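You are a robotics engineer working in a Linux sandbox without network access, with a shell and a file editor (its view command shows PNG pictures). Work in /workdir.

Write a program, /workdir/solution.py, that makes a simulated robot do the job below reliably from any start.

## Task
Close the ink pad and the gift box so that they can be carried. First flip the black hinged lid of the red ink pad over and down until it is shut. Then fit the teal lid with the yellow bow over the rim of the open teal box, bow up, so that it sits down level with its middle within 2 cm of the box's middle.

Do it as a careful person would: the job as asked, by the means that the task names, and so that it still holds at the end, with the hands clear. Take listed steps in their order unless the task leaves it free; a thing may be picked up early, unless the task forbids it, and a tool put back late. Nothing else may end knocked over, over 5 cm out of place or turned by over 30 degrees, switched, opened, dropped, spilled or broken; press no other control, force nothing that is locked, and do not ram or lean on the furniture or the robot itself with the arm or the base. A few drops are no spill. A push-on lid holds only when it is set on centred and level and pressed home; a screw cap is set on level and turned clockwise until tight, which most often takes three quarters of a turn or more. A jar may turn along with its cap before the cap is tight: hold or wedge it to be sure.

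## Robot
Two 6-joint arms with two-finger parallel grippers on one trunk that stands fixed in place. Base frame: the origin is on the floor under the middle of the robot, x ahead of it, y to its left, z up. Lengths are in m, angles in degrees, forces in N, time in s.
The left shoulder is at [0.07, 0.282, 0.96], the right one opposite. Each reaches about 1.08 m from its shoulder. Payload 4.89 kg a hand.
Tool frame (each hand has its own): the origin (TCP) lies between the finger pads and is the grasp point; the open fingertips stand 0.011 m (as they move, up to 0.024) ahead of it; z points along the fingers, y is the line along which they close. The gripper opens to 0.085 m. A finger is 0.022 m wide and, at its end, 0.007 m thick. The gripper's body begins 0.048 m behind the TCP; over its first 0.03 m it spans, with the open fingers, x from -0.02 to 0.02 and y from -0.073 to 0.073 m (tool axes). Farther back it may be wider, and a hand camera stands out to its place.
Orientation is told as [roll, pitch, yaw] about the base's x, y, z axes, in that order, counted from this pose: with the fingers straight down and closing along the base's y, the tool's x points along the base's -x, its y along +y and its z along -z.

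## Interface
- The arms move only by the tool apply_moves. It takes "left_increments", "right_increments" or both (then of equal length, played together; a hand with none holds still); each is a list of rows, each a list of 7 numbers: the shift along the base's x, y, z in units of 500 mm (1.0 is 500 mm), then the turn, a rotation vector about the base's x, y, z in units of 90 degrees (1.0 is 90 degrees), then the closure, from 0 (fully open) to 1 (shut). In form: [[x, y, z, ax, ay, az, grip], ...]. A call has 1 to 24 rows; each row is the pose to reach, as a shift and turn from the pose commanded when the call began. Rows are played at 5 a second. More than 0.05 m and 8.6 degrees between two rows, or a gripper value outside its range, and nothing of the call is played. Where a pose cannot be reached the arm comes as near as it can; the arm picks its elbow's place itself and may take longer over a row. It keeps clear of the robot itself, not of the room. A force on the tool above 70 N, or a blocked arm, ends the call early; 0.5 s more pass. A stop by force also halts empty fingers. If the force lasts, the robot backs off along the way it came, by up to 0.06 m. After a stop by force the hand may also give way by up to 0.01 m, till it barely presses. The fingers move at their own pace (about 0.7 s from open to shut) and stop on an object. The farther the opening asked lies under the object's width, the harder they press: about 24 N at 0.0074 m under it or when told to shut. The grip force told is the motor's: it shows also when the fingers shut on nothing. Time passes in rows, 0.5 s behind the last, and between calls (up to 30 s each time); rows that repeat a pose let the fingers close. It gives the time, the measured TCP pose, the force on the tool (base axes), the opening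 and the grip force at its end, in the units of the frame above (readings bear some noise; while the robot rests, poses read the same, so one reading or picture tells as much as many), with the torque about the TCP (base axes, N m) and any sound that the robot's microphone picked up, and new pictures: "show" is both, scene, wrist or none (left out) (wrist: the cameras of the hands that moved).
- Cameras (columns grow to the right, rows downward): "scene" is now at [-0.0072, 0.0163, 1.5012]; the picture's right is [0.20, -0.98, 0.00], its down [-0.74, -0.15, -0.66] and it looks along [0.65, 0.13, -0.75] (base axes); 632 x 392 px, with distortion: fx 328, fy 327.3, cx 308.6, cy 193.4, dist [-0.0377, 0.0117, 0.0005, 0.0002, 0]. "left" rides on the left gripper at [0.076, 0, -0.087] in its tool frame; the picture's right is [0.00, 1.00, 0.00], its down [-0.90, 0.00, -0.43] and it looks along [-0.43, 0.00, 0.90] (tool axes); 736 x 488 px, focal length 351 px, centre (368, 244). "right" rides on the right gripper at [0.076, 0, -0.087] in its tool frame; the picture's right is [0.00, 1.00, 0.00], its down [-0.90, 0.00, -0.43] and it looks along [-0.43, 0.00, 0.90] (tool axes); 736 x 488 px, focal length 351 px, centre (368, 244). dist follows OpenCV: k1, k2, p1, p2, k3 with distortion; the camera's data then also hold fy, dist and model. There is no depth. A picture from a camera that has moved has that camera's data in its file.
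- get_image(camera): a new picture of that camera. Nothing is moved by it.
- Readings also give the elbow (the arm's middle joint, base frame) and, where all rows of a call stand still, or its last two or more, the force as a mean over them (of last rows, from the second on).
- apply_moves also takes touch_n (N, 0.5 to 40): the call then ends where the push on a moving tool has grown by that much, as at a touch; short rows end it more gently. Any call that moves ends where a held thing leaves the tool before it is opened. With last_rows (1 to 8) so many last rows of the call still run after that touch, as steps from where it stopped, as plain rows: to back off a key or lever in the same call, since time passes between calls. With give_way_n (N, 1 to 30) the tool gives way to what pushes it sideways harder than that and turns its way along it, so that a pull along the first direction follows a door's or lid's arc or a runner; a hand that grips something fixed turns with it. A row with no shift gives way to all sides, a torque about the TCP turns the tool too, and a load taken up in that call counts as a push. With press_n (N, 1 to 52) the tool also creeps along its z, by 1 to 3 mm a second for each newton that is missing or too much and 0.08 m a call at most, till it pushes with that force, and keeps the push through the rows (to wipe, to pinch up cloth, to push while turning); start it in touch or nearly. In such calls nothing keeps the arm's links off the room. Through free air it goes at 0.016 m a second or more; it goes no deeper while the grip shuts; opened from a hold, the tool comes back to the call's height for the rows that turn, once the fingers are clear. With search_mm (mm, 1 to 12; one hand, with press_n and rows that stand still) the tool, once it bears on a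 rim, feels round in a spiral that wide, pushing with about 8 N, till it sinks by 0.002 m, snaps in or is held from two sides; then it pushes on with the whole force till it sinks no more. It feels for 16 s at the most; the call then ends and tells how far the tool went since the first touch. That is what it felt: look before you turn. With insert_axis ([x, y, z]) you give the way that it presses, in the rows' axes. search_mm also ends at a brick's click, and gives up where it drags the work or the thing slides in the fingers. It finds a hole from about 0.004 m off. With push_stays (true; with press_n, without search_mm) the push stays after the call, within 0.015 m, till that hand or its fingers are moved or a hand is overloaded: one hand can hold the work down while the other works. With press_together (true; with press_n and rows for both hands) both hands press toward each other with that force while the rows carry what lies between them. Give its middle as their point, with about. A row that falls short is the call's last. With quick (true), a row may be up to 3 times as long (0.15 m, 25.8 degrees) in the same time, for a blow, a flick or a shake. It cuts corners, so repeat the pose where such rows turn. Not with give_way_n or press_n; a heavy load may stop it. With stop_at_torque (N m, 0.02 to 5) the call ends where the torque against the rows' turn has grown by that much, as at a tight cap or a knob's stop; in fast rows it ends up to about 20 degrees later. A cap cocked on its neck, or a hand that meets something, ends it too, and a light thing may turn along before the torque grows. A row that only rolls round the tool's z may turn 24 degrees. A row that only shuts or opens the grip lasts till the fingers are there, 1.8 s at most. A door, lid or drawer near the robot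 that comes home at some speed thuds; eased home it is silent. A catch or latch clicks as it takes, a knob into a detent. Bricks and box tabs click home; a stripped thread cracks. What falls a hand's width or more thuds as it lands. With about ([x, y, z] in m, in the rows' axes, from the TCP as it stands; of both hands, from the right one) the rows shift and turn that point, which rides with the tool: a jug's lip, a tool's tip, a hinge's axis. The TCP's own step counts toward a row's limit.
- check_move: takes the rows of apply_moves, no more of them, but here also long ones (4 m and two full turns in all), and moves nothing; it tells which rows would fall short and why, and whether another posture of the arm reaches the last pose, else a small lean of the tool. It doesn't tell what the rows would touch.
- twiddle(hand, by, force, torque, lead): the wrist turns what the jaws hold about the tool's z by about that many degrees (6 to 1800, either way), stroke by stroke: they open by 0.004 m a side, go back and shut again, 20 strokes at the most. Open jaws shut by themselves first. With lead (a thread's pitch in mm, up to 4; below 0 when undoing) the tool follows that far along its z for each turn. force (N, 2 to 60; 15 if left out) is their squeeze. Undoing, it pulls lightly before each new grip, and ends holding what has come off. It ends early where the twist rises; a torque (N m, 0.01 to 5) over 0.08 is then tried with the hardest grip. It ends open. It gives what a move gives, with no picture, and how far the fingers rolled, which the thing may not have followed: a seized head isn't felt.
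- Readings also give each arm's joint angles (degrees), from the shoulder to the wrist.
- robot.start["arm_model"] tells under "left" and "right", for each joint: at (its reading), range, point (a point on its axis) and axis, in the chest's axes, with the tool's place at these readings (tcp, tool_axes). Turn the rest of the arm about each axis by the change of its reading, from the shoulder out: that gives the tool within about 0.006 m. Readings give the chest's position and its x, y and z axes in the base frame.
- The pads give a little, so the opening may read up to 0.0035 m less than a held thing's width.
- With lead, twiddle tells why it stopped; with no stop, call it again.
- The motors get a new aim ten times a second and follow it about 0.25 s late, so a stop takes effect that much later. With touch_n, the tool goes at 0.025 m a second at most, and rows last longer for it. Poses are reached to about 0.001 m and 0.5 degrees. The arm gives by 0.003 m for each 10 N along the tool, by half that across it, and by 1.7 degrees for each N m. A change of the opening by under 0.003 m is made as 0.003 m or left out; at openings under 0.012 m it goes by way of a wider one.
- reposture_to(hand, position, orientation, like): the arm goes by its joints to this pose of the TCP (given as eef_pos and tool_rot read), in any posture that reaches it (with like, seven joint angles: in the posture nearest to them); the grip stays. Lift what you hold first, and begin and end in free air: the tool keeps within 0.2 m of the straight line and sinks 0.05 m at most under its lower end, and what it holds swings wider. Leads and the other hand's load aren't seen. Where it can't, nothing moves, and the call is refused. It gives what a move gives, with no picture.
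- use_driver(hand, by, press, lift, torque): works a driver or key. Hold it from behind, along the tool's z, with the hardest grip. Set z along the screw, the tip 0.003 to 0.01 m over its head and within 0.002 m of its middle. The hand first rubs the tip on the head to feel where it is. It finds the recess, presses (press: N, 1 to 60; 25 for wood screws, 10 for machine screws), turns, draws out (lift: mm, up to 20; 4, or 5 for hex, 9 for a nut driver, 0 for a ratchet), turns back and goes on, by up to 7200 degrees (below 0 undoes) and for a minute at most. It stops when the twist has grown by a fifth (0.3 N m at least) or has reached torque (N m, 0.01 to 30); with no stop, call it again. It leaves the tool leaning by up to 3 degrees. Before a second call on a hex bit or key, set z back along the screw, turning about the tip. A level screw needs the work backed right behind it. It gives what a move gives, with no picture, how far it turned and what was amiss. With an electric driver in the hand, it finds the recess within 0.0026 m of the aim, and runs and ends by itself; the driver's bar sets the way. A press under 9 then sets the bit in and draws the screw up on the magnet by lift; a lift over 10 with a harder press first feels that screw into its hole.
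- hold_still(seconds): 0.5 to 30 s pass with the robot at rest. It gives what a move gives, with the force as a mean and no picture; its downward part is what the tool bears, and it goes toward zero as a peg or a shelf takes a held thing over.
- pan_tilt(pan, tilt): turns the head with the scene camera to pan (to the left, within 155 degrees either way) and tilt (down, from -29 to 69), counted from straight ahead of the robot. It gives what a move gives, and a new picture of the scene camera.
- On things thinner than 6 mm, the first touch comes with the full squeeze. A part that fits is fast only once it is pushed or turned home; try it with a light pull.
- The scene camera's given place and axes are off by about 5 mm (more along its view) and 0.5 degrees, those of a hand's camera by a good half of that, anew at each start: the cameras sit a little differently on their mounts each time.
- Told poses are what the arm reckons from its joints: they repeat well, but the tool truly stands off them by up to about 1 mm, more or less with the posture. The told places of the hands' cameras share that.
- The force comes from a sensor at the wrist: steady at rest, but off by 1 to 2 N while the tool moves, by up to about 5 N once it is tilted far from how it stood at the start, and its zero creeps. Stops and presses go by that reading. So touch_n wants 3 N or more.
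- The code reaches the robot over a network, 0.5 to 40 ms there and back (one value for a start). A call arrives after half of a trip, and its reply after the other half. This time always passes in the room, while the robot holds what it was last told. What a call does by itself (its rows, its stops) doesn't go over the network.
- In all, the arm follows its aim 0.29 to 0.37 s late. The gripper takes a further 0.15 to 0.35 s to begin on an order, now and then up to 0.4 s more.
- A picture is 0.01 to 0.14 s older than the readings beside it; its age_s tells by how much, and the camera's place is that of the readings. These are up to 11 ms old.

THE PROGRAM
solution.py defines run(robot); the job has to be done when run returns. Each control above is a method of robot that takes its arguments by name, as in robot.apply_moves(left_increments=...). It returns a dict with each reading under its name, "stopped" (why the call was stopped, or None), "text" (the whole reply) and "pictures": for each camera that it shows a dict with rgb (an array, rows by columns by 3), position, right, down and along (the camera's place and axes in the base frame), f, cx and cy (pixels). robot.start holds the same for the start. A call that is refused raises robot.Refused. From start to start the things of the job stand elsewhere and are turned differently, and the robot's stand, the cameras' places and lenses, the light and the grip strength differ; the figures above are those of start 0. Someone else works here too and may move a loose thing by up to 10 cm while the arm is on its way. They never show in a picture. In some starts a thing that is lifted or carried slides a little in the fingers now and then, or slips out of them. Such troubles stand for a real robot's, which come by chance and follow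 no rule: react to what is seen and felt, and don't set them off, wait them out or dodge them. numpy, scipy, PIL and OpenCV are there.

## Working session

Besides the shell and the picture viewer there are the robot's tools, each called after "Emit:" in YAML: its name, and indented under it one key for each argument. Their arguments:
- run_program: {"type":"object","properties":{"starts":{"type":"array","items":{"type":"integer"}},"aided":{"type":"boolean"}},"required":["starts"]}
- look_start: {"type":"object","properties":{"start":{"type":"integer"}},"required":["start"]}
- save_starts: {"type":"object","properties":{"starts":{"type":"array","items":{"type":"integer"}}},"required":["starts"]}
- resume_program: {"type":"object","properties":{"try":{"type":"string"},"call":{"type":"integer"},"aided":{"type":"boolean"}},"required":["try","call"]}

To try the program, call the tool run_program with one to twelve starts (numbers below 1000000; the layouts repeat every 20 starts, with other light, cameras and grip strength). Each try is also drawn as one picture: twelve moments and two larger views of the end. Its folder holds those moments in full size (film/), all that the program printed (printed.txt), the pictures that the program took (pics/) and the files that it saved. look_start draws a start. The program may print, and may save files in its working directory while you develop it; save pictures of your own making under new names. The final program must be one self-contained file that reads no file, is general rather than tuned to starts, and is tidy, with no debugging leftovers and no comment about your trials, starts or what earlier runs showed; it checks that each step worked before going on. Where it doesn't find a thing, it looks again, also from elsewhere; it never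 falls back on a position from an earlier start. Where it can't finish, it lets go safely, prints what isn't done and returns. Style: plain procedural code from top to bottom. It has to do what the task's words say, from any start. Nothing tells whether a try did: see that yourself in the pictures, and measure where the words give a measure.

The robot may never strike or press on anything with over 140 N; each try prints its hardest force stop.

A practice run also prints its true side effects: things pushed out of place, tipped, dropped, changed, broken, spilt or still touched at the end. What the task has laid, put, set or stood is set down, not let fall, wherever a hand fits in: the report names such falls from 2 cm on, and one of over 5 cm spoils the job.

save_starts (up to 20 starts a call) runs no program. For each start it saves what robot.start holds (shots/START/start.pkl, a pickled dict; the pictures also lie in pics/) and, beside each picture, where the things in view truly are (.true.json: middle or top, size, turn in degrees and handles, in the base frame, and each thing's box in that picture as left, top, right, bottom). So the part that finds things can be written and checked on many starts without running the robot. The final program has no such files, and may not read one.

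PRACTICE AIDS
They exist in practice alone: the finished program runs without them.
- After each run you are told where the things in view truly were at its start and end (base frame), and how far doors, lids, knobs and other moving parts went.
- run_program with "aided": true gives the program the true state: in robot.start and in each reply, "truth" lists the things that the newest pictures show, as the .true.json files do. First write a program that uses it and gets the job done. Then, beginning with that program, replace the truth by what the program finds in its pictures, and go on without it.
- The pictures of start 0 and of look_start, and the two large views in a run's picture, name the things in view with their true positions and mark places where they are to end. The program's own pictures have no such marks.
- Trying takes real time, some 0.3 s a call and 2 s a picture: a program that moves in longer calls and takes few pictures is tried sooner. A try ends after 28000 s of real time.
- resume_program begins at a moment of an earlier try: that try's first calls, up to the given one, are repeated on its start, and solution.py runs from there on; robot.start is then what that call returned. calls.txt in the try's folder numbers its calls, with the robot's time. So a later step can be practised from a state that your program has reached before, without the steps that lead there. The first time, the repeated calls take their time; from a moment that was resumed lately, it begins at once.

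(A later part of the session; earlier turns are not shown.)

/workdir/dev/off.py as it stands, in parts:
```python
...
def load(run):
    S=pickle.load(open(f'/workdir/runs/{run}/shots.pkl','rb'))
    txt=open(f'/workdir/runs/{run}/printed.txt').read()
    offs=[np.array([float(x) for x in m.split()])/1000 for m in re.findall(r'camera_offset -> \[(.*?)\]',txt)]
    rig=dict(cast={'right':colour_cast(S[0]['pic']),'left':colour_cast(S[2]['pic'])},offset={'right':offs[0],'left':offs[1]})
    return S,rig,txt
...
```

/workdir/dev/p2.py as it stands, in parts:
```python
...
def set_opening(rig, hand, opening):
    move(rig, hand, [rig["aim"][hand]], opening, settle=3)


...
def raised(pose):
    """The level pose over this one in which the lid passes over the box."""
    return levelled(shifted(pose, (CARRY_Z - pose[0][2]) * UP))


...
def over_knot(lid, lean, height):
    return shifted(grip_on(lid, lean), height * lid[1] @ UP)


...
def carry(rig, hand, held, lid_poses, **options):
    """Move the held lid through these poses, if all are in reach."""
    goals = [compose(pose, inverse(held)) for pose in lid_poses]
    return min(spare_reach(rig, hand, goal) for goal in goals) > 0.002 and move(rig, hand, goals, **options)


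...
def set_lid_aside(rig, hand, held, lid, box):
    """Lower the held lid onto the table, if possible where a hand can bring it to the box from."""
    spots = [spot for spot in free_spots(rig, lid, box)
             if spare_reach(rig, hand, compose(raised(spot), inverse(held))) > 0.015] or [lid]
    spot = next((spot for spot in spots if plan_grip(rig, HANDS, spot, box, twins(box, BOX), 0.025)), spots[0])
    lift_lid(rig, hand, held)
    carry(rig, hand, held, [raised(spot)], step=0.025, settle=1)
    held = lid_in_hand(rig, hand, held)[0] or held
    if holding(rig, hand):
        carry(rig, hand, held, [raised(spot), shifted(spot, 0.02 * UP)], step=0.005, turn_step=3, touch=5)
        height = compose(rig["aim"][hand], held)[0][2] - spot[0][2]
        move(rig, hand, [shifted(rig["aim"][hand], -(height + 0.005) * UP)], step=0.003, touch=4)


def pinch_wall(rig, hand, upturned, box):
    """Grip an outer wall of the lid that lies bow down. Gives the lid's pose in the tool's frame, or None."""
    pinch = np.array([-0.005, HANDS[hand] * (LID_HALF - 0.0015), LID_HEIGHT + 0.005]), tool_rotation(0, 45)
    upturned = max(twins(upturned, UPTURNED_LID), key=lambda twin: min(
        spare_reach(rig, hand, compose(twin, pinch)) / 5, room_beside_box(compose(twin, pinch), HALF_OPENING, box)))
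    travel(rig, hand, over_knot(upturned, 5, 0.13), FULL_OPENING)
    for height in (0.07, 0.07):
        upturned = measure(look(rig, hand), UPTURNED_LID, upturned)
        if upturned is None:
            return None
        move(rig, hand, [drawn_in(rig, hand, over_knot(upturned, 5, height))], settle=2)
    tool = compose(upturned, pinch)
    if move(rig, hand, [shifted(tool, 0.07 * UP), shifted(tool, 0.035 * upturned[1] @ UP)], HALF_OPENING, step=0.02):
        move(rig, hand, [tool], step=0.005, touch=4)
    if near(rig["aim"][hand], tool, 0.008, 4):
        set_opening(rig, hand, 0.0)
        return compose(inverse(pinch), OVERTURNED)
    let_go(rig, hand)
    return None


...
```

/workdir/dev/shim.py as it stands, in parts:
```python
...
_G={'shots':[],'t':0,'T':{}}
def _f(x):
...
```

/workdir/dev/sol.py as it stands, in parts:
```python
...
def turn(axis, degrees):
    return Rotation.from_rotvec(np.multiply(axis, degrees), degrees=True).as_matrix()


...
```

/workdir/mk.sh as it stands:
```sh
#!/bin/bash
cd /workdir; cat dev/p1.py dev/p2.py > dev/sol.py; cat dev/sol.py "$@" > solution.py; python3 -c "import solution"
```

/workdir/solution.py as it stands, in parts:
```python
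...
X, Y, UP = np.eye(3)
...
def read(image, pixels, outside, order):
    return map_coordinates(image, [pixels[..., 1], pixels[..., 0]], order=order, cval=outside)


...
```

```bash
cd /workdir && cat dev/shim.py dev/drop.py dev/resume.py ev.py lg.sh sh.py; ls; ls runs 2>/dev/null | tail -20
```

```text
# ---- development shim
import pickle as _pk
_G={'shots':[],'t':0,'T':{}}
def _f(x):
    if isinstance(x,tuple) and len(x)==2 and isinstance(x[0],np.ndarray) and np.shape(x[1])==(3,3):
        R=x[1] if x[1][2,2]>0 else x[1]@TOOL_DOWN
        return '<%.1f %.1f %.1f|%.1f %.1f %.1f>'%(*(x[0]*1000),*Rotation.from_matrix(R).as_euler('xyz',degrees=True))
    if isinstance(x,(tuple,list)): return '('+','.join(_f(y) for y in x)+')'
    if isinstance(x,dict): return {id(PAD):'PAD',id(BOX):'BOX',id(LID):'LID'}.get(id(x),'.')
    if isinstance(x,(float,np.floating)): return '%.3g'%x
    if isinstance(x,np.ndarray): return str(np.round(x*1000,1))
    return getattr(x,'__name__',str(x))
def _wrap(name,args=()):
    fn=globals()[name]
    def w(*a,**k):
        r=fn(*a,**k)
        if name=='fit_edges': _G['fit']=_G.get('fit',[])[-1:]+[r[1:]]; return r
        if name=='plan_grip' and __import__('sys')._getframe(1).f_code.co_name=='<genexpr>': return r
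        print('%5.1f'%_G['t'],name,*[_f(a[i]) for i in args],'->',_f(r),_f(_G.pop('fit','')) if name in('measure','box_under_lid') else ''); return r
    globals()[name]=w
for _n,_a in dict(search=(1,),measure=(1,),plan_grip=(),camera_offset=(),fit_edges=(),plan_flap=(),flip_flap=(),survey_box=(),close_in_on_lid=(1,),take_lid=(),lid_in_hand=(),box_under_lid=(),seat_lid=(),is_seated=(),set_lid_aside=()).items(): _wrap(_n,_a)
class _R:
    def __init__(s,r): s.r=r; s.start=r.start; s.Refused=r.Refused; s.last=r.start
    def __getattr__(s,n):
        def c(**k):
            try: r=getattr(s.r,n)(**k)
            except s.Refused as e: print('REFUSED',e); raise
            if 'time' in r: _G['t']=r['time']; s.last=r
            if r.get('stopped'): print('%5.1f'%_G['t'],'STOP',r['stopped'][:110],[(r[h+'_eef_pos'],r[h+'_grip_width']) for h in HANDS if h+'_increments' in k])
            for kk in r:
                if 'sound' in kk or 'heard' in kk: print('   SOUND',r[kk])
            for cam,p in r.get('pictures',{}).items():
                _G['shots'].append(dict(name='%.1f'%_G['t'],cam=cam,pic=p,truth=r.get('truth'),read={a:b for a,b in s.last.items() if a not in('pictures','truth')}))
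                o=''
                for t in r.get('truth') or []:
                    if t['name'] in('box lid','gift box','ink pad','ink pad lid'):
                        v=(t['centre'],t.get('yaw',t.get('now')),t.get('tilt'))
                        if _G['T'].get(t['name'])!=v: _G['T'][t['name']]=v; o+=' TRUE %s %s'%(t['name'],v)
                print('%5.1f'%_G['t'],'pic',len(_G['shots'])-1,cam,o)
            return r
        return c
_run=run
def run(robot):
    try: _run(_R(robot))
    finally:
        _pk.dump(_G['shots'],open('shots.pkl','wb')); print('\n'*3000)

# ---- development: let the lid go on the way, to try the recovery
_seat=seat_lid; _rs=np.random.default_rng(); _nd=[0]
def seat_lid(rig,hand,held,box):
    _nd[0]+=1
    if _nd[0]>2: return _seat(rig,hand,held,box)
    now=compose(rig['aim'][hand],held); d=now[0][:2]-box[0][:2]
    if np.linalg.norm(d)<0.1: d=np.array([_rs.normal()*0.3,-1])
    r=_rs.uniform(0.03,0.14); d=d/np.linalg.norm(d)*r
    pose=(raised(box)[0]+np.r_[d,0], turn(UP,_rs.uniform(-1,1)*r*250)@raised(box)[1])
    carry(rig,hand,held,[pose],step=0.025)
    print('%5.1f'%_G['t'],'DROPTEST r=%.3f'%r,_f(pose))
    set_opening(rig,hand,0.04)
    return False,held

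# ---- development: begin at the box
_run0=_run
def shut_pad(rig):
    t=[t for s in _G['shots'] for t in s['truth'] if t['name']=='ink pad lid']+[t for t in rig['robot'].start['truth'] if t['name']=='ink pad lid']
    rig['pad']=(np.r_[t[0]['centre'][:2],TABLE_Z],np.eye(3)); return True
_loc=locate
def locate(rig,thing): return None if thing is LID else _loc(rig,thing)
def _run(robot):
    robot.start=dict(robot.start,pictures={h:robot.r.get_image(camera=h)['pictures'][h] for h in HANDS})
    _run0(robot)
import sys,glob,re,os,ast
import numpy as np
for pat in sys.argv[1:]:
  for d in sorted(glob.glob(f'runs/{pat}*'),key=lambda x:int(re.findall(r'start(\d+)',x)[0])):
    L=[l.rstrip() for l in open(d+'/printed.txt') if l.strip()]
    ev=[]; last={}; held=None; holding=False
    for l in L:
        t=l[:5].strip()
        for n,v in re.findall(r'TRUE (box lid|gift box|ink pad) (\(\[.*?\))',l):
            v=ast.literal_eval(v)
            if n in last and not (n=='box lid' and holding):
                dd=np.linalg.norm(np.subtract(v[0],last[n][0]))
                if dd>0.008: ev.append(f'{t}:{n}->{v}')
            last[n]=v
        if 'DROPTEST' in l: ev.append('\n   '+t+':DROP'+l.split()[2]); holding=False
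        if 'left the tool' in l: ev.append(t+':SLIPOUT'+re.findall(r'\[\((\[.*?\])',l)[0]); holding=False
        if 'take_lid ->' in l:
            holding='None' not in l; held=None
            if not holding: ev.append(t+':takeFAIL')
        m=re.search(r'lid_in_hand -> \(<(.*?)>',l)
        if m:
            h=np.array([float(x) for x in m.group(1).replace('|',' ').split()])
            if held is not None and holding and (np.linalg.norm((h-held)[:3])>4.5 or np.linalg.norm((h-held)[3:])>2.5): ev.append(f'{t}:slide{np.round(h-held)}')
            held=h
        for k in ('lid_in_hand -> (None','box_under_lid -> None','survey_box -> None','flip_flap -> False','seat_lid -> (False','set_lid_aside','REFUSED','Traceback'):
            if k in l: ev.append(t+':'+k)
        if re.search(r'close_in_on_lid \w+ -> None',l): ev.append(t+':closeFAIL')
        if 'STOP' in l and 'left the tool' not in l and float(t)>42: ev.append(t+':touch')
    print(d[5:],L[-1][:8],' '.join(ev)[:int(os.environ.get('N',520))])
#!/bin/bash
grep -v '^$' /workdir/runs/$1/printed.txt | awk -v a=$2 -v b=$3 '{if ($1+0>0) t=$1+0} t>=a && t<=b' | grep -v is_seated | cut -c1-${4:-190}
import sys,pickle,os
from PIL import Image, ImageDraw
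ims=[]
for a in sys.argv[2:]:
    run,names=a.split(':')
    S=pickle.load(open(f'runs/{run}/shots.pkl','rb'))
    for n in names.split(','):
        s=S[int(n)] if n.lstrip('-').isdigit() else [x for x in S if x['name']==n][-1]
        i=Image.fromarray(s['pic']['rgb']); ImageDraw.Draw(i).text((2,2),run+' '+n+' '+s['name'],fill=(255,255,0)); ims.append(i)
sc=float(os.environ.get('SC',1)); c=int(os.environ.get('C',2))
w=int(max(i.width for i in ims)*sc); h=int(max(i.height for i in ims)*sc)
W=Image.new('RGB',(w*c,h*((len(ims)+c-1)//c)))
for k,i in enumerate(ims): W.paste(i.resize((int(i.width*sc),int(i.height*sc)),Image.LANCZOS),(w*(k%c),h*(k//c)))
W.save(sys.argv[1])
dev
ev.py
lg.sh
mk.sh
mont.py
pics
runs
sh.py
shots
solution.py
start0
tab.py
014_start34
014_start35
014_start36
014_start38
014_start39
015_start100
015_start101
015_start102
015_start105
015_start107
015_start108
015_start109
015_start110
015_start111
015_start114
015_start118
015_start119
016_start18
017_start34
018_start36
```

```bash
cd /workdir && python3 - <<'E'
import json,glob,collections,pickle
import numpy as np
D=collections.defaultdict(set)
for f in glob.glob('shots/*/**/*.true.json',recursive=True):
    T=json.load(open(f))
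    T=T if isinstance(T,list) else T.get('things',T)
    for t in T:
        if t['name'] in('box lid','gift box','ink pad','ink pad lid'):
            D[t['name']].add((round(t['centre'][2],3),tuple(t.get('size',[])),t.get('now')))
for k,v in D.items(): print(k,sorted(v,key=str)[:30],len(v))
print(len(glob.glob('shots/*')))
E
cat dev/mc.py | head -60
```

```text
ink pad lid [(0.803, (), 100.3)] 1
box lid [(0.786, (0.139, 0.139, 0.052), None)] 1
gift box [(0.808, (0.131, 0.131, 0.097), None)] 1
ink pad [(0.766, (0.11, 0.074, 0.012), None)] 1
40
import sys,json,glob; sys.path.insert(0,'/workdir/dev')
from off import *
def layout(s):
    T={}
    for f in glob.glob(f'/workdir/shots/{s}/pics/*.true.json'):
        j=json.load(open(f)); j=j if isinstance(j,list) else [v for v in j.values() if isinstance(v,list) and v and isinstance(v[0],dict)][0]
        for t in j: T[t['name']]=t
    st=pickle.load(open(f'/workdir/shots/{s}/start.pkl','rb'))
    rig={"shoulder": {hand: np.add(st["chest position"], st["arm_model"][hand]["point"][0]) for hand in HANDS}}
    g=lambda n:(np.r_[T[n]['centre'][:2],0.76],turn(UP,T[n]['yaw']))
    return rig,g('box lid'),g('gift box'),T
if __name__=='__main__':
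    rig,lid,box,T=layout(5); print(rig)
    for x in (0.99,1.03,1.06,1.09):
        for y in (0.08,0.15):
            b=(np.array([x,y,0.76]),box[1])
            print(x,y,[(l,round(1000*max(spare_reach(rig,'left',grip_on(raised(t),l)) for t in twins(b,BOX)))) for l in range(30,61,5)])
    print([(l,round(place(grip_on(lid,l),[0.08,0,-0.092])[2]-0.76,3)) for l in range(30,61,5)])
    rs=np.random.default_rng(0)
    for s in range(20):
        try: rig,lid,box,T=layout(s)
        except KeyError: rig,lid,box,T=layout(s+20)
        o=[]
        for who in (0,1):
            c=[0,0,0]
            for k in range(14):
                d=turn(UP,k*360/14)@X*0.1; P2=[lid,box]; P2[who]=(P2[who][0]+d,turn(UP,rs.uniform(-7,7))@P2[who][1]); l,b=P2
                if cv2.rotatedRectangleIntersection((tuple(l[0][:2]*1000),(145,145),heading(l[1]@X)),(tuple(b[0][:2]*1000),(135,135),heading(b[1]@X)))[0]: continue
                c[0 if plan_grip(rig,HANDS,l,b,twins(b,BOX)) else 1 if plan_grip(rig,HANDS,l,b,[]) else 2]+=1
            o.append(c)
        if any(c[1] or c[2] for c in o): print(s,'direct/relay/none',o)
```

```bash
cd /workdir && ./lg.sh 017_start34 0 1000 170 | tail -60
```

```text
196.8 pic 15 right 
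196.8 measure . -> <739.1 -302.2 783.8|-19.3 0.9 5.8> ((0.887,97),(1,98))
198.6 pic 16 right 
198.6 measure . -> <739.6 -302.6 783.6|-19.7 0.5 5.9> ((1,118),(1,118))
222.2 pic 17 left  TRUE box lid ([0.728, -0.106, 0.987], -55.0, 65)
222.2 measure LID -> <743.2 -126.4 975.7|-1.3 -66.0 -55.1> ((0.947,113),(0.939,114))
222.2 plan_grip -> (left,25,<743.2 -126.4 975.7|-1.3 -66.0 -55.1>,<740.6 -302.9 760.0|0.0 0.0 -38.0>) 
225.1 pic 18 left 
225.1 measure LID -> <744.0 -126.3 975.8|0.0 -65.4 -55.1> ((0.934,106),(0.934,106))
225.1 plan_grip -> (left,25,<744.0 -126.3 975.8|0.0 -65.4 -55.1>,<740.6 -302.9 760.0|0.0 0.0 -38.0>) 
228.3 pic 19 left 
228.3 measure LID -> <744.1 -126.4 975.8|0.3 -65.3 -54.9> ((0.895,153),(0.895,153))
228.3 close_in_on_lid left -> (<744.1 -126.4 975.8|0.3 -65.3 -54.9>,25) 
233.2 pic 20 left 
233.2 measure LID -> <744.2 -126.3 976.0|-0.0 -65.4 -54.6> ((0.846,175),(0.846,175))
233.2 lid_in_hand -> (<18.0 0.1 56.1|3.8 24.6 8.7>,.) 
233.2 take_lid -> <18.0 0.1 56.1|3.8 24.6 8.7> 
249.9 pic 21 left  TRUE box lid ([0.727, -0.279, 0.916], -38.0, 0)
249.9 measure LID -> <728.5 -278.7 887.2|0.3 0.1 -38.0> ((0.853,177),(0.842,177))
249.9 lid_in_hand -> (<19.6 0.4 55.1|3.4 24.7 8.7>,.) 
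258.0 set_lid_aside -> None 
275.5 pic 22 right  TRUE box lid ([0.729, -0.281, 0.786], -38.0, 0)
275.5 search LID -> (<731.2 -282.2 760.0|0.0 0.0 -37.4>,0.824) 
275.5 measure LID -> <726.7 -283.0 760.8|0.3 -0.8 -37.8> ((0.923,52))
280.9 pic 23 scene 
280.9 search BOX -> (<694.6 -79.4 760.0|0.0 0.0 78.1>,0.993) 
280.9 plan_grip -> (right,15,<726.7 -283.0 760.8|0.3 -0.8 -37.8>,<694.6 -79.4 760.0|0.0 0.0 -11.9>) 
285.2 pic 24 right 
285.2 measure BOX -> <691.5 -72.8 760.0|0.2 0.1 -14.8> ((1,99),(1,99))
286.9 pic 25 right 
286.9 measure BOX -> <692.3 -72.8 760.0|0.2 0.1 -14.7> ((0.92,138),(0.928,138))
286.9 survey_box -> <692.3 -72.8 760.0|0.2 0.1 -14.7> 
290.3 pic 26 right 
290.3 measure LID -> <727.1 -281.6 758.6|-0.1 0.1 -37.9> ((0.938,112),(0.938,112))
290.3 plan_grip -> (right,15,<727.1 -281.6 758.6|0.0 0.0 -37.9>,<692.3 -72.8 760.0|0.2 0.1 -14.7>) 
293.5 pic 27 right 
293.5 measure LID -> <727.6 -281.6 759.1|-0.1 0.6 -37.9> ((0.934,167),(0.934,167))
293.5 close_in_on_lid right -> (<727.6 -281.6 759.1|-0.1 0.6 -37.9>,15) 
298.0 pic 28 right  TRUE box lid ([0.729, -0.282, 0.786], -38.0, 0)
298.0 measure LID -> <727.3 -282.6 759.6|-0.3 0.5 -37.5> ((0.861,173),(0.861,173))
298.0 lid_in_hand -> (<10.7 -1.0 56.9|2.3 15.3 8.0>,.) 
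298.0 take_lid -> <10.7 -1.0 56.9|2.3 15.3 8.0> 
300.5 pic 29 right  TRUE box lid ([0.729, -0.283, 0.913], -38.0, 0)
300.5 measure LID -> <727.8 -282.8 886.8|-0.4 0.4 -37.5> ((0.867,173),(0.867,173))
300.5 lid_in_hand -> (<10.2 -1.0 57.1|2.4 15.2 7.9>,.) 
304.6 pic 30 right  TRUE box lid ([0.698, -0.073, 0.913], -15.0, 0)
304.6 measure LID -> <697.0 -73.6 887.0|-0.3 0.4 -14.7> ((0.83,171),(0.83,171))
304.6 lid_in_hand -> (<11.0 -0.5 57.0|2.7 15.6 7.9>,.) 
304.6 box_under_lid -> <692.3 -72.8 760.0|0.2 0.1 -14.7> ((1,40))
306.6 pic 31 right  TRUE box lid ([0.687, -0.077, 0.904], -15.0, 7)
306.6 measure LID -> <688.4 -76.0 877.2|4.5 -4.3 -14.8> ((0.709,172),(0.703,172))
306.6 lid_in_hand -> (<10.7 -0.9 56.8|2.5 15.5 7.8>,.) 
313.9 STOP stopped in row 11 (right hand): the force on the tool changed by as much as was asked; the commanded pose now  [([0.6873, -0.0721, 0.8871], 0.0176)]
313.9 pic 32 right  TRUE box lid ([0.693, -0.072, 0.856], -14.0, 0)
313.9 measure LID -> <691.9 -72.9 829.8|-0.2 0.5 -14.4> ((0.673,171),(0.692,172))
313.9 lid_in_hand -> (<11.0 -0.9 56.4|3.0 16.0 7.4>,.) 
313.9 seat_lid -> (True,<11.0 -0.9 56.4|3.0 16.0 7.4>) 
318.3 pic 33 right  TRUE box lid ([0.693, -0.072, 0.857], -14.0, 0)
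318.3 measure LID -> <691.8 -73.0 829.1|-0.1 0.5 -14.2> ((0.927,151),(0.927,151))
Done: the ink pad is shut and the lid sits level on the gift box.
```

```bash
cd /workdir && python3 - <<'E'
s=open('dev/p2.py').read()
s=s.replace("-(height + 0.005) * UP","-(height + 0.01) * UP")
s=s.replace("""    for height in (0.07, 0.07):
        upturned""","""    for _ in range(2):
        upturned""").replace("over_knot(upturned, 5, height))], settle=2)","over_knot(upturned, 5, 0.07))], settle=2)")
open('dev/p2.py','w').write(s)
E
./mk.sh dev/shim.py; tail -3 solution.py
```

```text
    try: _run(_R(robot))
    finally:
        _pk.dump(_G['shots'],open('shots.pkl','wb')); print('\n'*3000)
```

Emit:
run_program:
  starts: [205,225,245,210,212,217,203,204,206,213,215,216]
  aided: true

```text
start 205: the program ran to its end; ended at 89 s after 52 calls; force stops 0; side effects: none; picture: runs/019_start205/film.png
truly, at the start (base frame, m): ink pad lid middle [0.848, 0.19, 0.803], turned to 100.3 degrees (shut 0.0, open 180.0); box lid middle [0.769, -0.242, 0.786], turned -23.0 degrees; gift box middle [0.987, 0.15, 0.808], turned 82.0 degrees
truly, at the end (base frame, m): ink pad lid middle [0.8, 0.19, 0.773], turned to -0.0 degrees (shut 0.0, open 180.0); box lid middle [0.986, 0.147, 0.857], turned -8.0 degrees; gift box middle [0.987, 0.147, 0.808], turned 83.0 degrees
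truly, parts that move: ink pad lid turns from 0 (shut) to 180 (open) degrees: 100.3 at the start, -0 to 100.3 on the way, -0 at the end; orange envelope end turns from 0 (shut) to 70 (open) degrees: -0.6 at the start, -0.6 to -0.6 on the way, -0.6 at the end; orange envelope end turns from 0 (shut) to 70 (open) degrees: 0.1 at the start, 0.1 to 0.1 on the way, 0.1 at the end; orange envelope end turns from 0 (shut) to 70 (open) degrees: -0.6 at the start, -0.6 to -0.6 on the way, -0.6 at the end; orange envelope flap turns from 0 (shut) to 178 (open) degrees: -0 at the start, -0 to -0 on the way, -0 at the end; green envelope end turns from 0 (shut) to 70 (open) degrees: 0.1 at the start, 0.1 to 0.1 on the way, 0.1 at the end; green envelope end turns from 0 (shut) to 70 (open) degrees: -0.6 at the start, -0.6 to -0.6 on the way, -0.6 at the end; green envelope end turns from 0 (shut) to 70 (open) degrees: 0.1 at the start, 0.1 to 0.1 on the way, 0.1 at the end

start 225: the program ran to its end; ended at 92 s after 52 calls; force stops 0; side effects: none; picture: runs/019_start225/film.png
truly, at the start (base frame, m): ink pad lid middle [0.848, 0.19, 0.803], turned to 100.3 degrees (shut 0.0, open 180.0); box lid middle [0.769, -0.242, 0.786], turned -23.0 degrees; gift box middle [0.987, 0.15, 0.808], turned 82.0 degrees; ink pad middle [0.802, 0.19, 0.766], turned -90.0 degrees
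truly, at the end (base frame, m): ink pad lid middle [0.8, 0.19, 0.773], turned to -0.0 degrees (shut 0.0, open 180.0); box lid middle [0.986, 0.148, 0.857], turned -8.0 degrees; gift box middle [0.987, 0.148, 0.808], turned 82.0 degrees
truly, parts that move: ink pad lid turns from 0 (shut) to 180 (open) degrees: 100.3 at the start, -0 to 100.3 on the way, -0 at the end; orange envelope end turns from 0 (shut) to 70 (open) degrees: -0.6 at the start, -0.6 to -0.6 on the way, -0.6 at the end; orange envelope end turns from 0 (shut) to 70 (open) degrees: 0.1 at the start, 0.1 to 0.1 on the way, 0.1 at the end; orange envelope flap turns from 0 (shut) to 178 (open) degrees: -0 at the start, -0 to -0 on the way, -0 at the end; orange envelope end turns from 0 (shut) to 70 (open) degrees: -0.6 at the start, -0.6 to -0.6 on the way, -0.6 at the end; green envelope end turns from 0 (shut) to 70 (open) degrees: 0.1 at the start, 0.1 to 0.1 on the way, 0.1 at the end; green envelope end turns from 0 (shut) to 70 (open) degrees: -0.6 at the start, -0.6 to -0.6 on the way, -0.6 at the end; green envelope end turns from 0 (shut) to 70 (open) degrees: 0.1 at the start, 0.1 to 0.1 on the way, 0.1 at the end

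start 245: the program ran to its end; ended at 93 s after 52 calls; force stops 0; side effects: none; picture: runs/019_start245/film.png
truly, at the start (base frame, m): ink pad lid middle [0.848, 0.19, 0.803], turned to 100.3 degrees (shut 0.0, open 180.0); box lid middle [0.769, -0.242, 0.786], turned -23.0 degrees; gift box middle [0.987, 0.15, 0.808], turned 82.0 degrees; ink pad middle [0.802, 0.19, 0.766], turned -90.0 degrees
truly, at the end (base frame, m): ink pad lid middle [0.8, 0.19, 0.773], turned to -0.0 degrees (shut 0.0, open 180.0); box lid middle [1.053, 0.167, 0.857], turned -8.0 degrees; gift box middle [1.054, 0.166, 0.808], turned 82.0 degrees
truly, parts that move: ink pad lid turns from 0 (shut) to 180 (open) degrees: 100.3 at the start, -0 to 100.3 on the way, -0 at the end; orange envelope end turns from 0 (shut) to 70 (open) degrees: -0.6 at the start, -0.6 to -0.6 on the way, -0.6 at the end; orange envelope end turns from 0 (shut) to 70 (open) degrees: 0.1 at the start, 0.1 to 0.1 on the way, 0.1 at the end; orange envelope flap turns from 0 (shut) to 178 (open) degrees: -0 at the start, -0 to -0 on the way, -0 at the end; orange envelope end turns from 0 (shut) to 70 (open) degrees: -0.6 at the start, -0.6 to -0.6 on the way, -0.6 at the end; green envelope end turns from 0 (shut) to 70 (open) degrees: 0.1 at the start, 0.1 to 0.1 on the way, 0.1 at the end; green envelope end turns from 0 (shut) to 70 (open) degrees: -0.6 at the start, -0.6 to -0.6 on the way, -0.6 at the end

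start 210: the program ran to its end; ended at 91 s after 54 calls; force stops 0; side effects: none; picture: runs/019_start210/film.png
truly, at the start (base frame, m): ink pad lid middle [0.898, 0.24, 0.803], turned to 100.3 degrees (shut 0.0, open 180.0); box lid middle [0.848, -0.148, 0.786], turned 133.0 degrees; gift box middle [0.896, 0.07, 0.808], turned 120.0 degrees
truly, at the end (base frame, m): ink pad lid middle [0.85, 0.24, 0.773], turned to -0.0 degrees (shut 0.0, open 180.0); box lid middle [0.894, 0.068, 0.857], turned 121.0 degrees; gift box middle [0.895, 0.069, 0.808], turned 121.0 degrees
truly, parts that move: ink pad lid turns from 0 (shut) to 180 (open) degrees: 100.3 at the start, -0 to 100.3 on the way, -0 at the end; orange envelope end turns from 0 (shut) to 70 (open) degrees: -0.6 at the start, -0.6 to -0.6 on the way, -0.6 at the end; orange envelope end turns from 0 (shut) to 70 (open) degrees: 0.1 at the start, 0.1 to 0.1 on the way, 0.1 at the end; orange envelope end turns from 0 (shut) to 70 (open) degrees: -0.6 at the start, -0.6 to -0.6 on the way, -0.6 at the end; orange envelope flap turns from 0 (shut) to 178 (open) degrees: -0 at the start, -0 to -0 on the way, -0 at the end; green envelope end turns from 0 (shut) to 70 (open) degrees: 0.1 at the start, 0.1 to 0.1 on the way, 0.1 at the end; green envelope end turns from 0 (shut) to 70 (open) degrees: -0.6 at the start, -0.6 to -0.6 on the way, -0.6 at the end

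start 212: the program ran to its end; ended at 98 s after 61 calls; force stops 0; side effects: none; picture: runs/019_start212/film.png
truly, at the start (base frame, m): ink pad lid middle [0.848, 0.19, 0.803], turned to 100.3 degrees (shut 0.0, open 180.0); box lid middle [0.729, -0.211, 0.786], turned -168.0 degrees; gift box middle [0.908, -0.058, 0.808], turned 179.0 degrees; ink pad middle [0.802, 0.19, 0.766], turned -90.0 degrees
truly, at the end (base frame, m): ink pad lid middle [0.8, 0.19, 0.773], turned to -0.0 degrees (shut 0.0, open 180.0); box lid middle [0.908, -0.06, 0.857], turned 179.0 degrees; gift box middle [0.908, -0.059, 0.808], turned 179.0 degrees
truly, parts that move: ink pad lid turns from 0 (shut) to 180 (open) degrees: 100.3 at the start, -0 to 100.3 on the way, -0 at the end; orange envelope end turns from 0 (shut) to 70 (open) degrees: -0.6 at the start, -0.6 to -0.6 on the way, -0.6 at the end; orange envelope end turns from 0 (shut) to 70 (open) degrees: 0.1 at the start, 0.1 to 0.1 on the way, 0.1 at the end; orange envelope end turns from 0 (shut) to 70 (open) degrees: -0.6 at the start, -0.6 to -0.6 on the way, -0.6 at the end; orange envelope flap turns from 0 (shut) to 178 (open) degrees: -0 at the start, -0 to -0 on the way, -0 at the end; green envelope end turns from 0 (shut) to 70 (open) degrees: 0.1 at the start, 0.1 to 0.1 on the way, 0.1 at the end; green envelope end turns from 0 (shut) to 70 (open) degrees: -0.6 at the start, -0.6 to -0.6 on the way, -0.6 at the end

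start 217: the program ran to its end; ended at 86 s after 52 calls; force stops 0; side effects: none; picture: runs/019_start217/film.png
truly, at the start (base frame, m): ink pad lid middle [0.848, 0.24, 0.803], turned to 100.3 degrees (shut 0.0, open 180.0); box lid middle [0.778, -0.21, 0.786], turned -163.0 degrees; gift box middle [0.76, -0.015, 0.808], turned 3.0 degrees; ink pad middle [0.802, 0.24, 0.766], turned -90.0 degrees; craft glue bottle middle [0.928, 0.335, 0.772], turned -20.0 degrees; craft glue nozzle middle [0.944, 0.378, 0.772], turned -20.0 degrees; quilled triangle middle [0.971, 0.543, 0.762], turned -90.0 degrees; gift envelope middle [1.0, 0.4, 0.76], turned -91.0 degrees; orange envelope end middle [1.001, 0.474, 0.76], turned to 0.1 degrees (shut 0.0, open 70.0)
truly, at the end (base frame, m): ink pad lid middle [0.8, 0.24, 0.773], turned to -0.0 degrees (shut 0.0, open 180.0); box lid middle [0.759, -0.015, 0.857], turned -177.0 degrees; gift box middle [0.76, -0.015, 0.808], turned 3.0 degrees
truly, parts that move: ink pad lid turns from 0 (shut) to 180 (open) degrees: 100.3 at the start, -0 to 100.3 on the way, -0 at the end; orange envelope end turns from 0 (shut) to 70 (open) degrees: 0.1 at the start, -0.6 to 0.1 on the way, -0.6 at the end; orange envelope end turns from 0 (shut) to 70 (open) degrees: -0.6 at the start, -0.6 to -0.6 on the way, -0.6 at the end; orange envelope end turns from 0 (shut) to 70 (open) degrees: 0.1 at the start, 0.1 to 0.1 on the way, 0.1 at the end; orange envelope flap turns from 0 (shut) to 178 (open) degrees: -0 at the start, -0 to -0 on the way, -0 at the end; green envelope end turns from 0 (shut) to 70 (open) degrees: 0.1 at the start, 0.1 to 0.1 on the way, 0.1 at the end; green envelope end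 turns from 0 (shut) to 70 (open) degrees: 0.1 at the start, 0.1 to 0.1 on the way, 0.1 at the end; green envelope end turns from 0 (shut) to 70 (open) degrees: -0.6 at the start, -0.6 to -0.6 on the way, -0.6 at the end

start 203: the program ran to its end; ended at 90 s after 52 calls; force stops 0; side effects: none; picture: runs/019_start203/film.png
truly, at the start (base frame, m): ink pad lid middle [0.898, 0.19, 0.803], turned to 100.3 degrees (shut 0.0, open 180.0); box lid middle [0.758, -0.232, 0.786], turned 99.0 degrees; gift box middle [0.861, -0.029, 0.808], turned 93.0 degrees; ink pad middle [0.852, 0.19, 0.766], turned -90.0 degrees
truly, at the end (base frame, m): ink pad lid middle [0.85, 0.19, 0.773], turned to -0.0 degrees (shut 0.0, open 180.0); box lid middle [0.86, -0.029, 0.857], turned -178.0 degrees; gift box middle [0.861, -0.029, 0.808], turned 92.0 degrees
truly, parts that move: ink pad lid turns from 0 (shut) to 180 (open) degrees: 100.3 at the start, -0 to 100.3 on the way, -0 at the end; orange envelope end turns from 0 (shut) to 70 (open) degrees: -0.6 at the start, -0.6 to -0.6 on the way, -0.6 at the end; orange envelope end turns from 0 (shut) to 70 (open) degrees: 0.1 at the start, 0.1 to 0.1 on the way, 0.1 at the end; orange envelope end turns from 0 (shut) to 70 (open) degrees: -0.6 at the start, -0.6 to -0.6 on the way, -0.6 at the end; orange envelope flap turns from 0 (shut) to 178 (open) degrees: -0 at the start, -0 to -0 on the way, -0 at the end; green envelope end turns from 0 (shut) to 70 (open) degrees: 0.1 at the start, 0.1 to 0.1 on the way, 0.1 at the end; green envelope end turns from 0 (shut) to 70 (open) degrees: -0.6 at the start, -0.6 to -0.6 on the way, -0.6 at the end

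start 204: the program ran to its end; ended at 91 s after 52 calls; force stops 0; side effects: none; picture: runs/019_start204/film.png
truly, at the start (base frame, m): ink pad lid middle [0.848, 0.14, 0.803], turned to 100.3 degrees (shut 0.0, open 180.0); box lid middle [0.765, -0.283, 0.786], turned -26.0 degrees; gift box middle [0.821, -0.047, 0.808], turned 168.0 degrees; ink pad middle [0.802, 0.14, 0.766], turned -90.0 degrees
truly, at the end (base frame, m): ink pad lid middle [0.8, 0.14, 0.773], turned to -0.0 degrees (shut 0.0, open 180.0); box lid middle [0.821, -0.048, 0.857], turned -12.0 degrees; gift box middle [0.821, -0.047, 0.808], turned 168.0 degrees
truly, parts that move: ink pad lid turns from 0 (shut) to 180 (open) degrees: 100.3 at the start, -0 to 100.3 on the way, -0 at the end; orange envelope end turns from 0 (shut) to 70 (open) degrees: -0.6 at the start, -0.6 to -0.6 on the way, -0.6 at the end; orange envelope end turns from 0 (shut) to 70 (open) degrees: 0.1 at the start, 0.1 to 0.1 on the way, 0.1 at the end; orange envelope flap turns from 0 (shut) to 178 (open) degrees: -0 at the start, -0 to -0 on the way, -0 at the end; orange envelope end turns from 0 (shut) to 70 (open) degrees: -0.6 at the start, -0.6 to -0.6 on the way, -0.6 at the end; green envelope end turns from 0 (shut) to 70 (open) degrees: 0.1 at the start, 0.1 to 0.1 on the way, 0.1 at the end; green envelope end turns from 0 (shut) to 70 (open) degrees: -0.6 at the start, -0.6 to -0.6 on the way, -0.6 at the end

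start 206: the program ran to its end; ended at 89 s after 52 calls; force stops 0; side effects: none; picture: runs/019_start206/film.png
truly, at the start (base frame, m): ink pad lid middle [0.898, 0.19, 0.803], turned to 100.3 degrees (shut 0.0, open 180.0); box lid middle [0.756, -0.281, 0.786], turned -23.0 degrees; gift box middle [0.858, -0.05, 0.808], turned -9.0 degrees; ink pad middle [0.852, 0.19, 0.766], turned -90.0 degrees; craft glue bottle middle [0.978, 0.285, 0.772], turned -20.0 degrees; craft glue nozzle middle [0.993, 0.328, 0.772], turned -20.0 degrees
truly, at the end (base frame, m): ink pad lid middle [0.85, 0.19, 0.773], turned to -0.0 degrees (shut 0.0, open 180.0); box lid middle [0.857, -0.05, 0.857], turned -9.0 degrees; gift box middle [0.858, -0.05, 0.808], turned -9.0 degrees
truly, parts that move: ink pad lid turns from 0 (shut) to 180 (open) degrees: 100.3 at the start, -0 to 100.3 on the way, -0 at the end; orange envelope end turns from 0 (shut) to 70 (open) degrees: -0.6 at the start, -0.6 to -0.6 on the way, -0.6 at the end; orange envelope end turns from 0 (shut) to 70 (open) degrees: 0.1 at the start, 0.1 to 0.1 on the way, 0.1 at the end; orange envelope end turns from 0 (shut) to 70 (open) degrees: -0.6 at the start, -0.6 to -0.6 on the way, -0.6 at the end; orange envelope flap turns from 0 (shut) to 178 (open) degrees: -0 at the start, -0 to -0 on the way, -0 at the end; green envelope end turns from 0 (shut) to 70 (open) degrees: 0.1 at the start, 0.1 to 0.1 on the way, 0.1 at the end; green envelope end turns from 0 (shut) to 70 (open) degrees: -0.6 at the start, -0.6 to -0.6 on the way, -0.6 at the end

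start 213: the program ran to its end; ended at 93 s after 52 calls; force stops 0; side effects: none; picture: runs/019_start213/film.png
truly, at the start (base frame, m): ink pad lid middle [0.898, 0.19, 0.803], turned to 100.3 degrees (shut 0.0, open 180.0); box lid middle [0.799, -0.225, 0.786], turned -60.0 degrees; gift box middle [0.84, -0.022, 0.808], turned 138.0 degrees; ink pad middle [0.852, 0.19, 0.766], turned -90.0 degrees
truly, at the end (base frame, m): ink pad lid middle [0.85, 0.19, 0.773], turned to -0.0 degrees (shut 0.0, open 180.0); box lid middle [0.84, -0.023, 0.857], turned 48.0 degrees; gift box middle [0.84, -0.023, 0.808], turned 138.0 degrees
truly, parts that move: ink pad lid turns from 0 (shut) to 180 (open) degrees: 100.3 at the start, -0 to 100.3 on the way, -0 at the end; orange envelope end turns from 0 (shut) to 70 (open) degrees: -0.6 at the start, -0.6 to -0.6 on the way, -0.6 at the end; orange envelope end turns from 0 (shut) to 70 (open) degrees: 0.1 at the start, 0.1 to 0.1 on the way, 0.1 at the end; orange envelope flap turns from 0 (shut) to 178 (open) degrees: -0 at the start, -0 to -0 on the way, -0 at the end; orange envelope end turns from 0 (shut) to 70 (open) degrees: -0.6 at the start, -0.6 to -0.6 on the way, -0.6 at the end; green envelope end turns from 0 (shut) to 70 (open) degrees: 0.1 at the start, 0.1 to 0.1 on the way, 0.1 at the end; green envelope end turns from 0 (shut) to 70 (open) degrees: -0.6 at the start, -0.6 to -0.6 on the way, -0.6 at the end

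start 215: the program ran to its end; ended at 88 s after 52 calls; force stops 0; side effects: none; picture: runs/019_start215/film.png
truly, at the start (base frame, m): ink pad lid middle [0.898, 0.19, 0.803], turned to 100.3 degrees (shut 0.0, open 180.0); box lid middle [0.874, -0.24, 0.786], turned -152.0 degrees; gift box middle [0.826, 0.003, 0.808], turned -135.0 degrees; ink pad middle [0.852, 0.19, 0.766], turned -90.0 degrees; green envelope end middle [0.996, -0.229, 0.76], turned to 0.1 degrees (shut 0.0, open 70.0); craft glue bottle middle [0.978, 0.285, 0.772], turned -20.0 degrees; craft glue nozzle middle [0.993, 0.328, 0.772], turned -20.0 degrees
truly, at the end (base frame, m): ink pad lid middle [0.85, 0.19, 0.773], turned to -0.0 degrees (shut 0.0, open 180.0); box lid middle [0.826, 0.002, 0.857], turned -135.0 degrees; gift box middle [0.827, 0.002, 0.808], turned -135.0 degrees
truly, parts that move: ink pad lid turns from 0 (shut) to 180 (open) degrees: 100.3 at the start, -0 to 100.3 on the way, -0 at the end; green envelope end turns from 0 (shut) to 70 (open) degrees: 0.1 at the start, 0.1 to 0.1 on the way, 0.1 at the end; orange envelope end turns from 0 (shut) to 70 (open) degrees: -0.6 at the start, -0.6 to -0.6 on the way, -0.6 at the end; orange envelope end turns from 0 (shut) to 70 (open) degrees: 0.1 at the start, 0.1 to 0.1 on the way, 0.1 at the end; orange envelope end turns from 0 (shut) to 70 (open) degrees: -0.6 at the start, -0.6 to -0.6 on the way, -0.6 at the end; orange envelope flap turns from 0 (shut) to 178 (open) degrees: -0 at the start, -0 to -0 on the way, -0 at the end; green envelope end turns from 0 (shut) to 70 (open) degrees: 0.1 at the start, 0.1 to 0.1 on the way, 0.1 at the end; green envelope end turns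 from 0 (shut) to 70 (open) degrees: -0.6 at the start, -0.6 to -0.6 on the way, -0.6 at the end

start 216: the program ran to its end; ended at 90 s after 52 calls; force stops 0; side effects: none; picture: runs/019_start216/film.png
truly, at the start (base frame, m): ink pad lid middle [0.898, 0.19, 0.803], turned to 100.3 degrees (shut 0.0, open 180.0); box lid middle [0.875, -0.27, 0.786], turned 2.0 degrees; gift box middle [0.833, 0.011, 0.808], turned -113.0 degrees
truly, at the end (base frame, m): ink pad lid middle [0.85, 0.19, 0.773], turned to -0.0 degrees (shut 0.0, open 180.0); box lid middle [0.832, 0.011, 0.857], turned -23.0 degrees; gift box middle [0.833, 0.011, 0.808], turned -113.0 degrees
truly, parts that move: ink pad lid turns from 0 (shut) to 180 (open) degrees: 100.3 at the start, -0 to 100.3 on the way, -0 at the end; orange envelope end turns from 0 (shut) to 70 (open) degrees: -0.6 at the start, -0.6 to -0.6 on the way, -0.6 at the end; orange envelope end turns from 0 (shut) to 70 (open) degrees: 0.1 at the start, 0.1 to 0.1 on the way, 0.1 at the end; orange envelope end turns from 0 (shut) to 70 (open) degrees: -0.6 at the start, -0.6 to -0.6 on the way, -0.6 at the end; orange envelope flap turns from 0 (shut) to 178 (open) degrees: -0 at the start, -0 to -0 on the way, -0 at the end; green envelope end turns from 0 (shut) to 70 (open) degrees: 0.1 at the start, 0.1 to 0.1 on the way, 0.1 at the end; green envelope end turns from 0 (shut) to 70 (open) degrees: 0.1 at the start, 0.1 to 0.1 on the way, 0.1 at the end; green envelope end turns from 0 (shut) to 70 (open) degrees: -0.6 at the start, -0.6 to -0.6 on the way, -0.6 at the end
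```

```bash
cd /workdir; python3 ev.py 019; ./lg.sh 019_start245 40 1000 170
```

```text
019_start203 Done: th 68.8:slide[ 1. -0. -2.  1.  3.  0.] 78.3:touch
019_start204 Done: th 79.1:touch
019_start205 Done: th 77.7:touch
019_start206 Done: th 77.2:touch
019_start210 Done: th 68.1:slide[ 1. -2. -2.  2.  6. -1.] 79.3:touch
019_start212 Done: th 56.3:box lid->([0.712, -0.136, 0.786], -168.0, 0) 75.2:slide[ 1. -0.  1.  0.  3.  0.]
019_start213 Done: th 81.7:touch
019_start215 Done: th 76.8:touch
019_start216 Done: th 78.4:touch
019_start217 Done: th 74.8:touch
019_start225 Done: th 80.7:touch
019_start245 Done: th 22.0:gift box->([1.047, 0.167, 0.808], 82.0, 0)
 41.6 pic 9 scene 
 41.6 search LID -> (<755.9 -237.4 760.0|0.0 0.0 156.3>,0.871) 
 42.9 pic 10 scene 
 42.9 search BOX -> (<1038.4 168.5 760.0|0.0 0.0 84.1>,0.817) 
 42.9 plan_grip -> (left,40,<755.9 -237.4 760.0|0.0 0.0 -23.7>,<1038.4 168.5 760.0|0.0 0.0 -5.9>) 
 48.3 pic 11 left 
 48.3 measure BOX -> <1054.9 168.4 758.9|-0.5 0.4 -8.2> ((0.986,71),(0.986,71))
 50.0 pic 12 left 
 50.0 measure BOX -> <1054.1 168.9 759.2|-0.5 0.2 -8.3> ((0.971,105),(0.971,105))
 50.0 survey_box -> <1054.1 168.9 759.2|-0.5 0.2 -8.3> 
 54.9 pic 13 left 
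 54.9 measure LID -> <769.9 -242.2 758.0|-0.2 -0.0 -23.1> ((0.911,101),(0.911,101))
 54.9 plan_grip -> (left,40,<769.9 -242.2 758.0|0.0 0.0 -23.1>,<1054.1 168.9 759.2|-0.5 0.2 -8.3>) 
 58.0 pic 14 left 
 58.0 measure LID -> <769.8 -242.1 758.2|0.1 0.3 -23.0> ((0.899,149),(0.899,149))
 58.0 close_in_on_lid left -> (<769.8 -242.1 758.2|0.1 0.3 -23.0>,40) 
 62.5 pic 15 left 
 62.5 measure LID -> <770.3 -241.5 758.3|-0.3 -0.5 -23.4> ((0.872,188),(0.878,188))
 62.5 lid_in_hand -> (<27.4 0.6 52.2|7.3 39.0 10.9>,.) 
 62.5 take_lid -> <27.4 0.6 52.2|7.3 39.0 10.9> 
 64.8 pic 16 left  TRUE box lid ([0.769, -0.242, 0.915], -23.0, 0)
 64.8 measure LID -> <769.6 -241.9 886.9|-0.3 -0.4 -23.3> ((0.856,188),(0.862,188))
 64.8 lid_in_hand -> (<27.9 0.1 52.0|7.3 39.1 10.8>,.) 
 71.0 pic 17 left  TRUE box lid ([1.044, 0.17, 0.915], -8.0, 0)
 71.0 measure LID -> <1044.5 170.2 887.1|-0.2 -0.3 -8.1> ((0.829,187),(0.824,187))
 71.0 lid_in_hand -> (<27.9 -0.0 51.8|7.3 38.9 10.5>,.) 
 71.0 box_under_lid -> <1053.5 167.4 759.1|-0.5 0.2 -8.6> ((0.977,43))
 73.0 pic 18 left  TRUE box lid ([1.049, 0.175, 0.905], -8.0, 5)
 73.0 measure LID -> <1051.5 172.9 876.9|-4.5 -4.1 -8.4> ((0.795,185),(0.778,185))
 73.0 lid_in_hand -> (<27.1 0.6 51.4|7.0 38.9 10.4>,.) 
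 80.4 pic 19 left  TRUE box lid ([1.054, 0.167, 0.856], -8.0, 0) TRUE gift box ([1.054, 0.166, 0.808], 82.0, 0)
 80.4 measure LID -> <1055.2 167.2 827.8|-0.1 -0.0 -8.2> ((0.737,186),(0.737,186))
 80.4 lid_in_hand -> (<27.4 -0.3 52.1|6.5 39.7 10.0>,.) 
 80.4 seat_lid -> (True,<27.4 -0.3 52.1|6.5 39.7 10.0>) 
 85.6 pic 20 left  TRUE box lid ([1.053, 0.167, 0.857], -8.0, 0)
 85.6 measure LID -> <1054.0 167.2 829.3|0.0 -0.1 -8.3> ((0.897,126),(0.897,126))
Done: the ink pad is shut and the lid sits level on the gift box.
```

View /workdir/runs/019_start245/film.png

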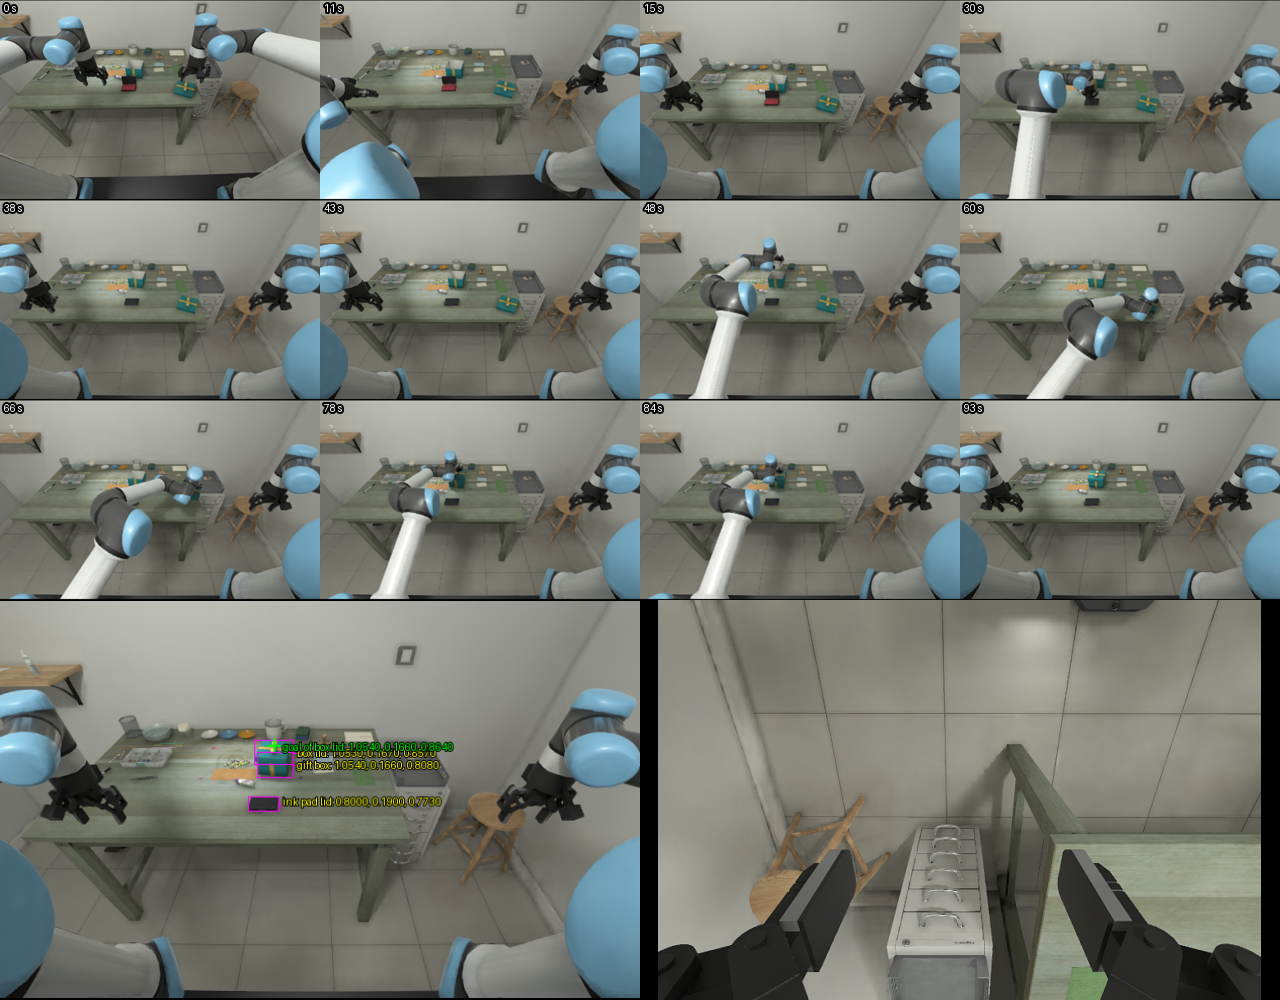

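```bash
cd /workdir && cat > dev/force.py <<'E'

# ---- development: force the relay for the far box, else let the lid go over the rim
_seat=seat_lid; _rs=np.random.default_rng(); _nd=[0]; _np=[0]
def seat_lid(rig,hand,held,box):
    _nd[0]+=1
    if _nd[0]>2 or box[0][0]>0.95: return _seat(rig,hand,held,box)
    d=_rs.normal(size=2); r=_rs.uniform(0.0,0.04); d=d/np.linalg.norm(d)*r
    pose=(raised(box)[0]+np.r_[d,0], turn(UP,_rs.uniform(-1,1)*r*300)@raised(box)[1])
    carry(rig,hand,held,[pose],step=0.025)
    print('%5.1f'%_G['t'],'DROPTEST r=%.3f'%r,_f(pose))
    set_opening(rig,hand,0.04)
    return False,held
_pg=plan_grip
def plan_grip(rig,hands,lid,box,seats,reserve=0.0):
    _np[0]+=1
    if _np[0]==1 and box[0][0]>0.95: return None
    if __import__('sys')._getframe(1).f_code.co_name=='<genexpr>': return next(_pg(rig,hands,lid,box,seats,reserve) for _ in [0])
    return _pg(rig,hands,lid,box,seats,reserve)
E
./mk.sh dev/shim.py dev/force.py
```

```text
(no output)
```

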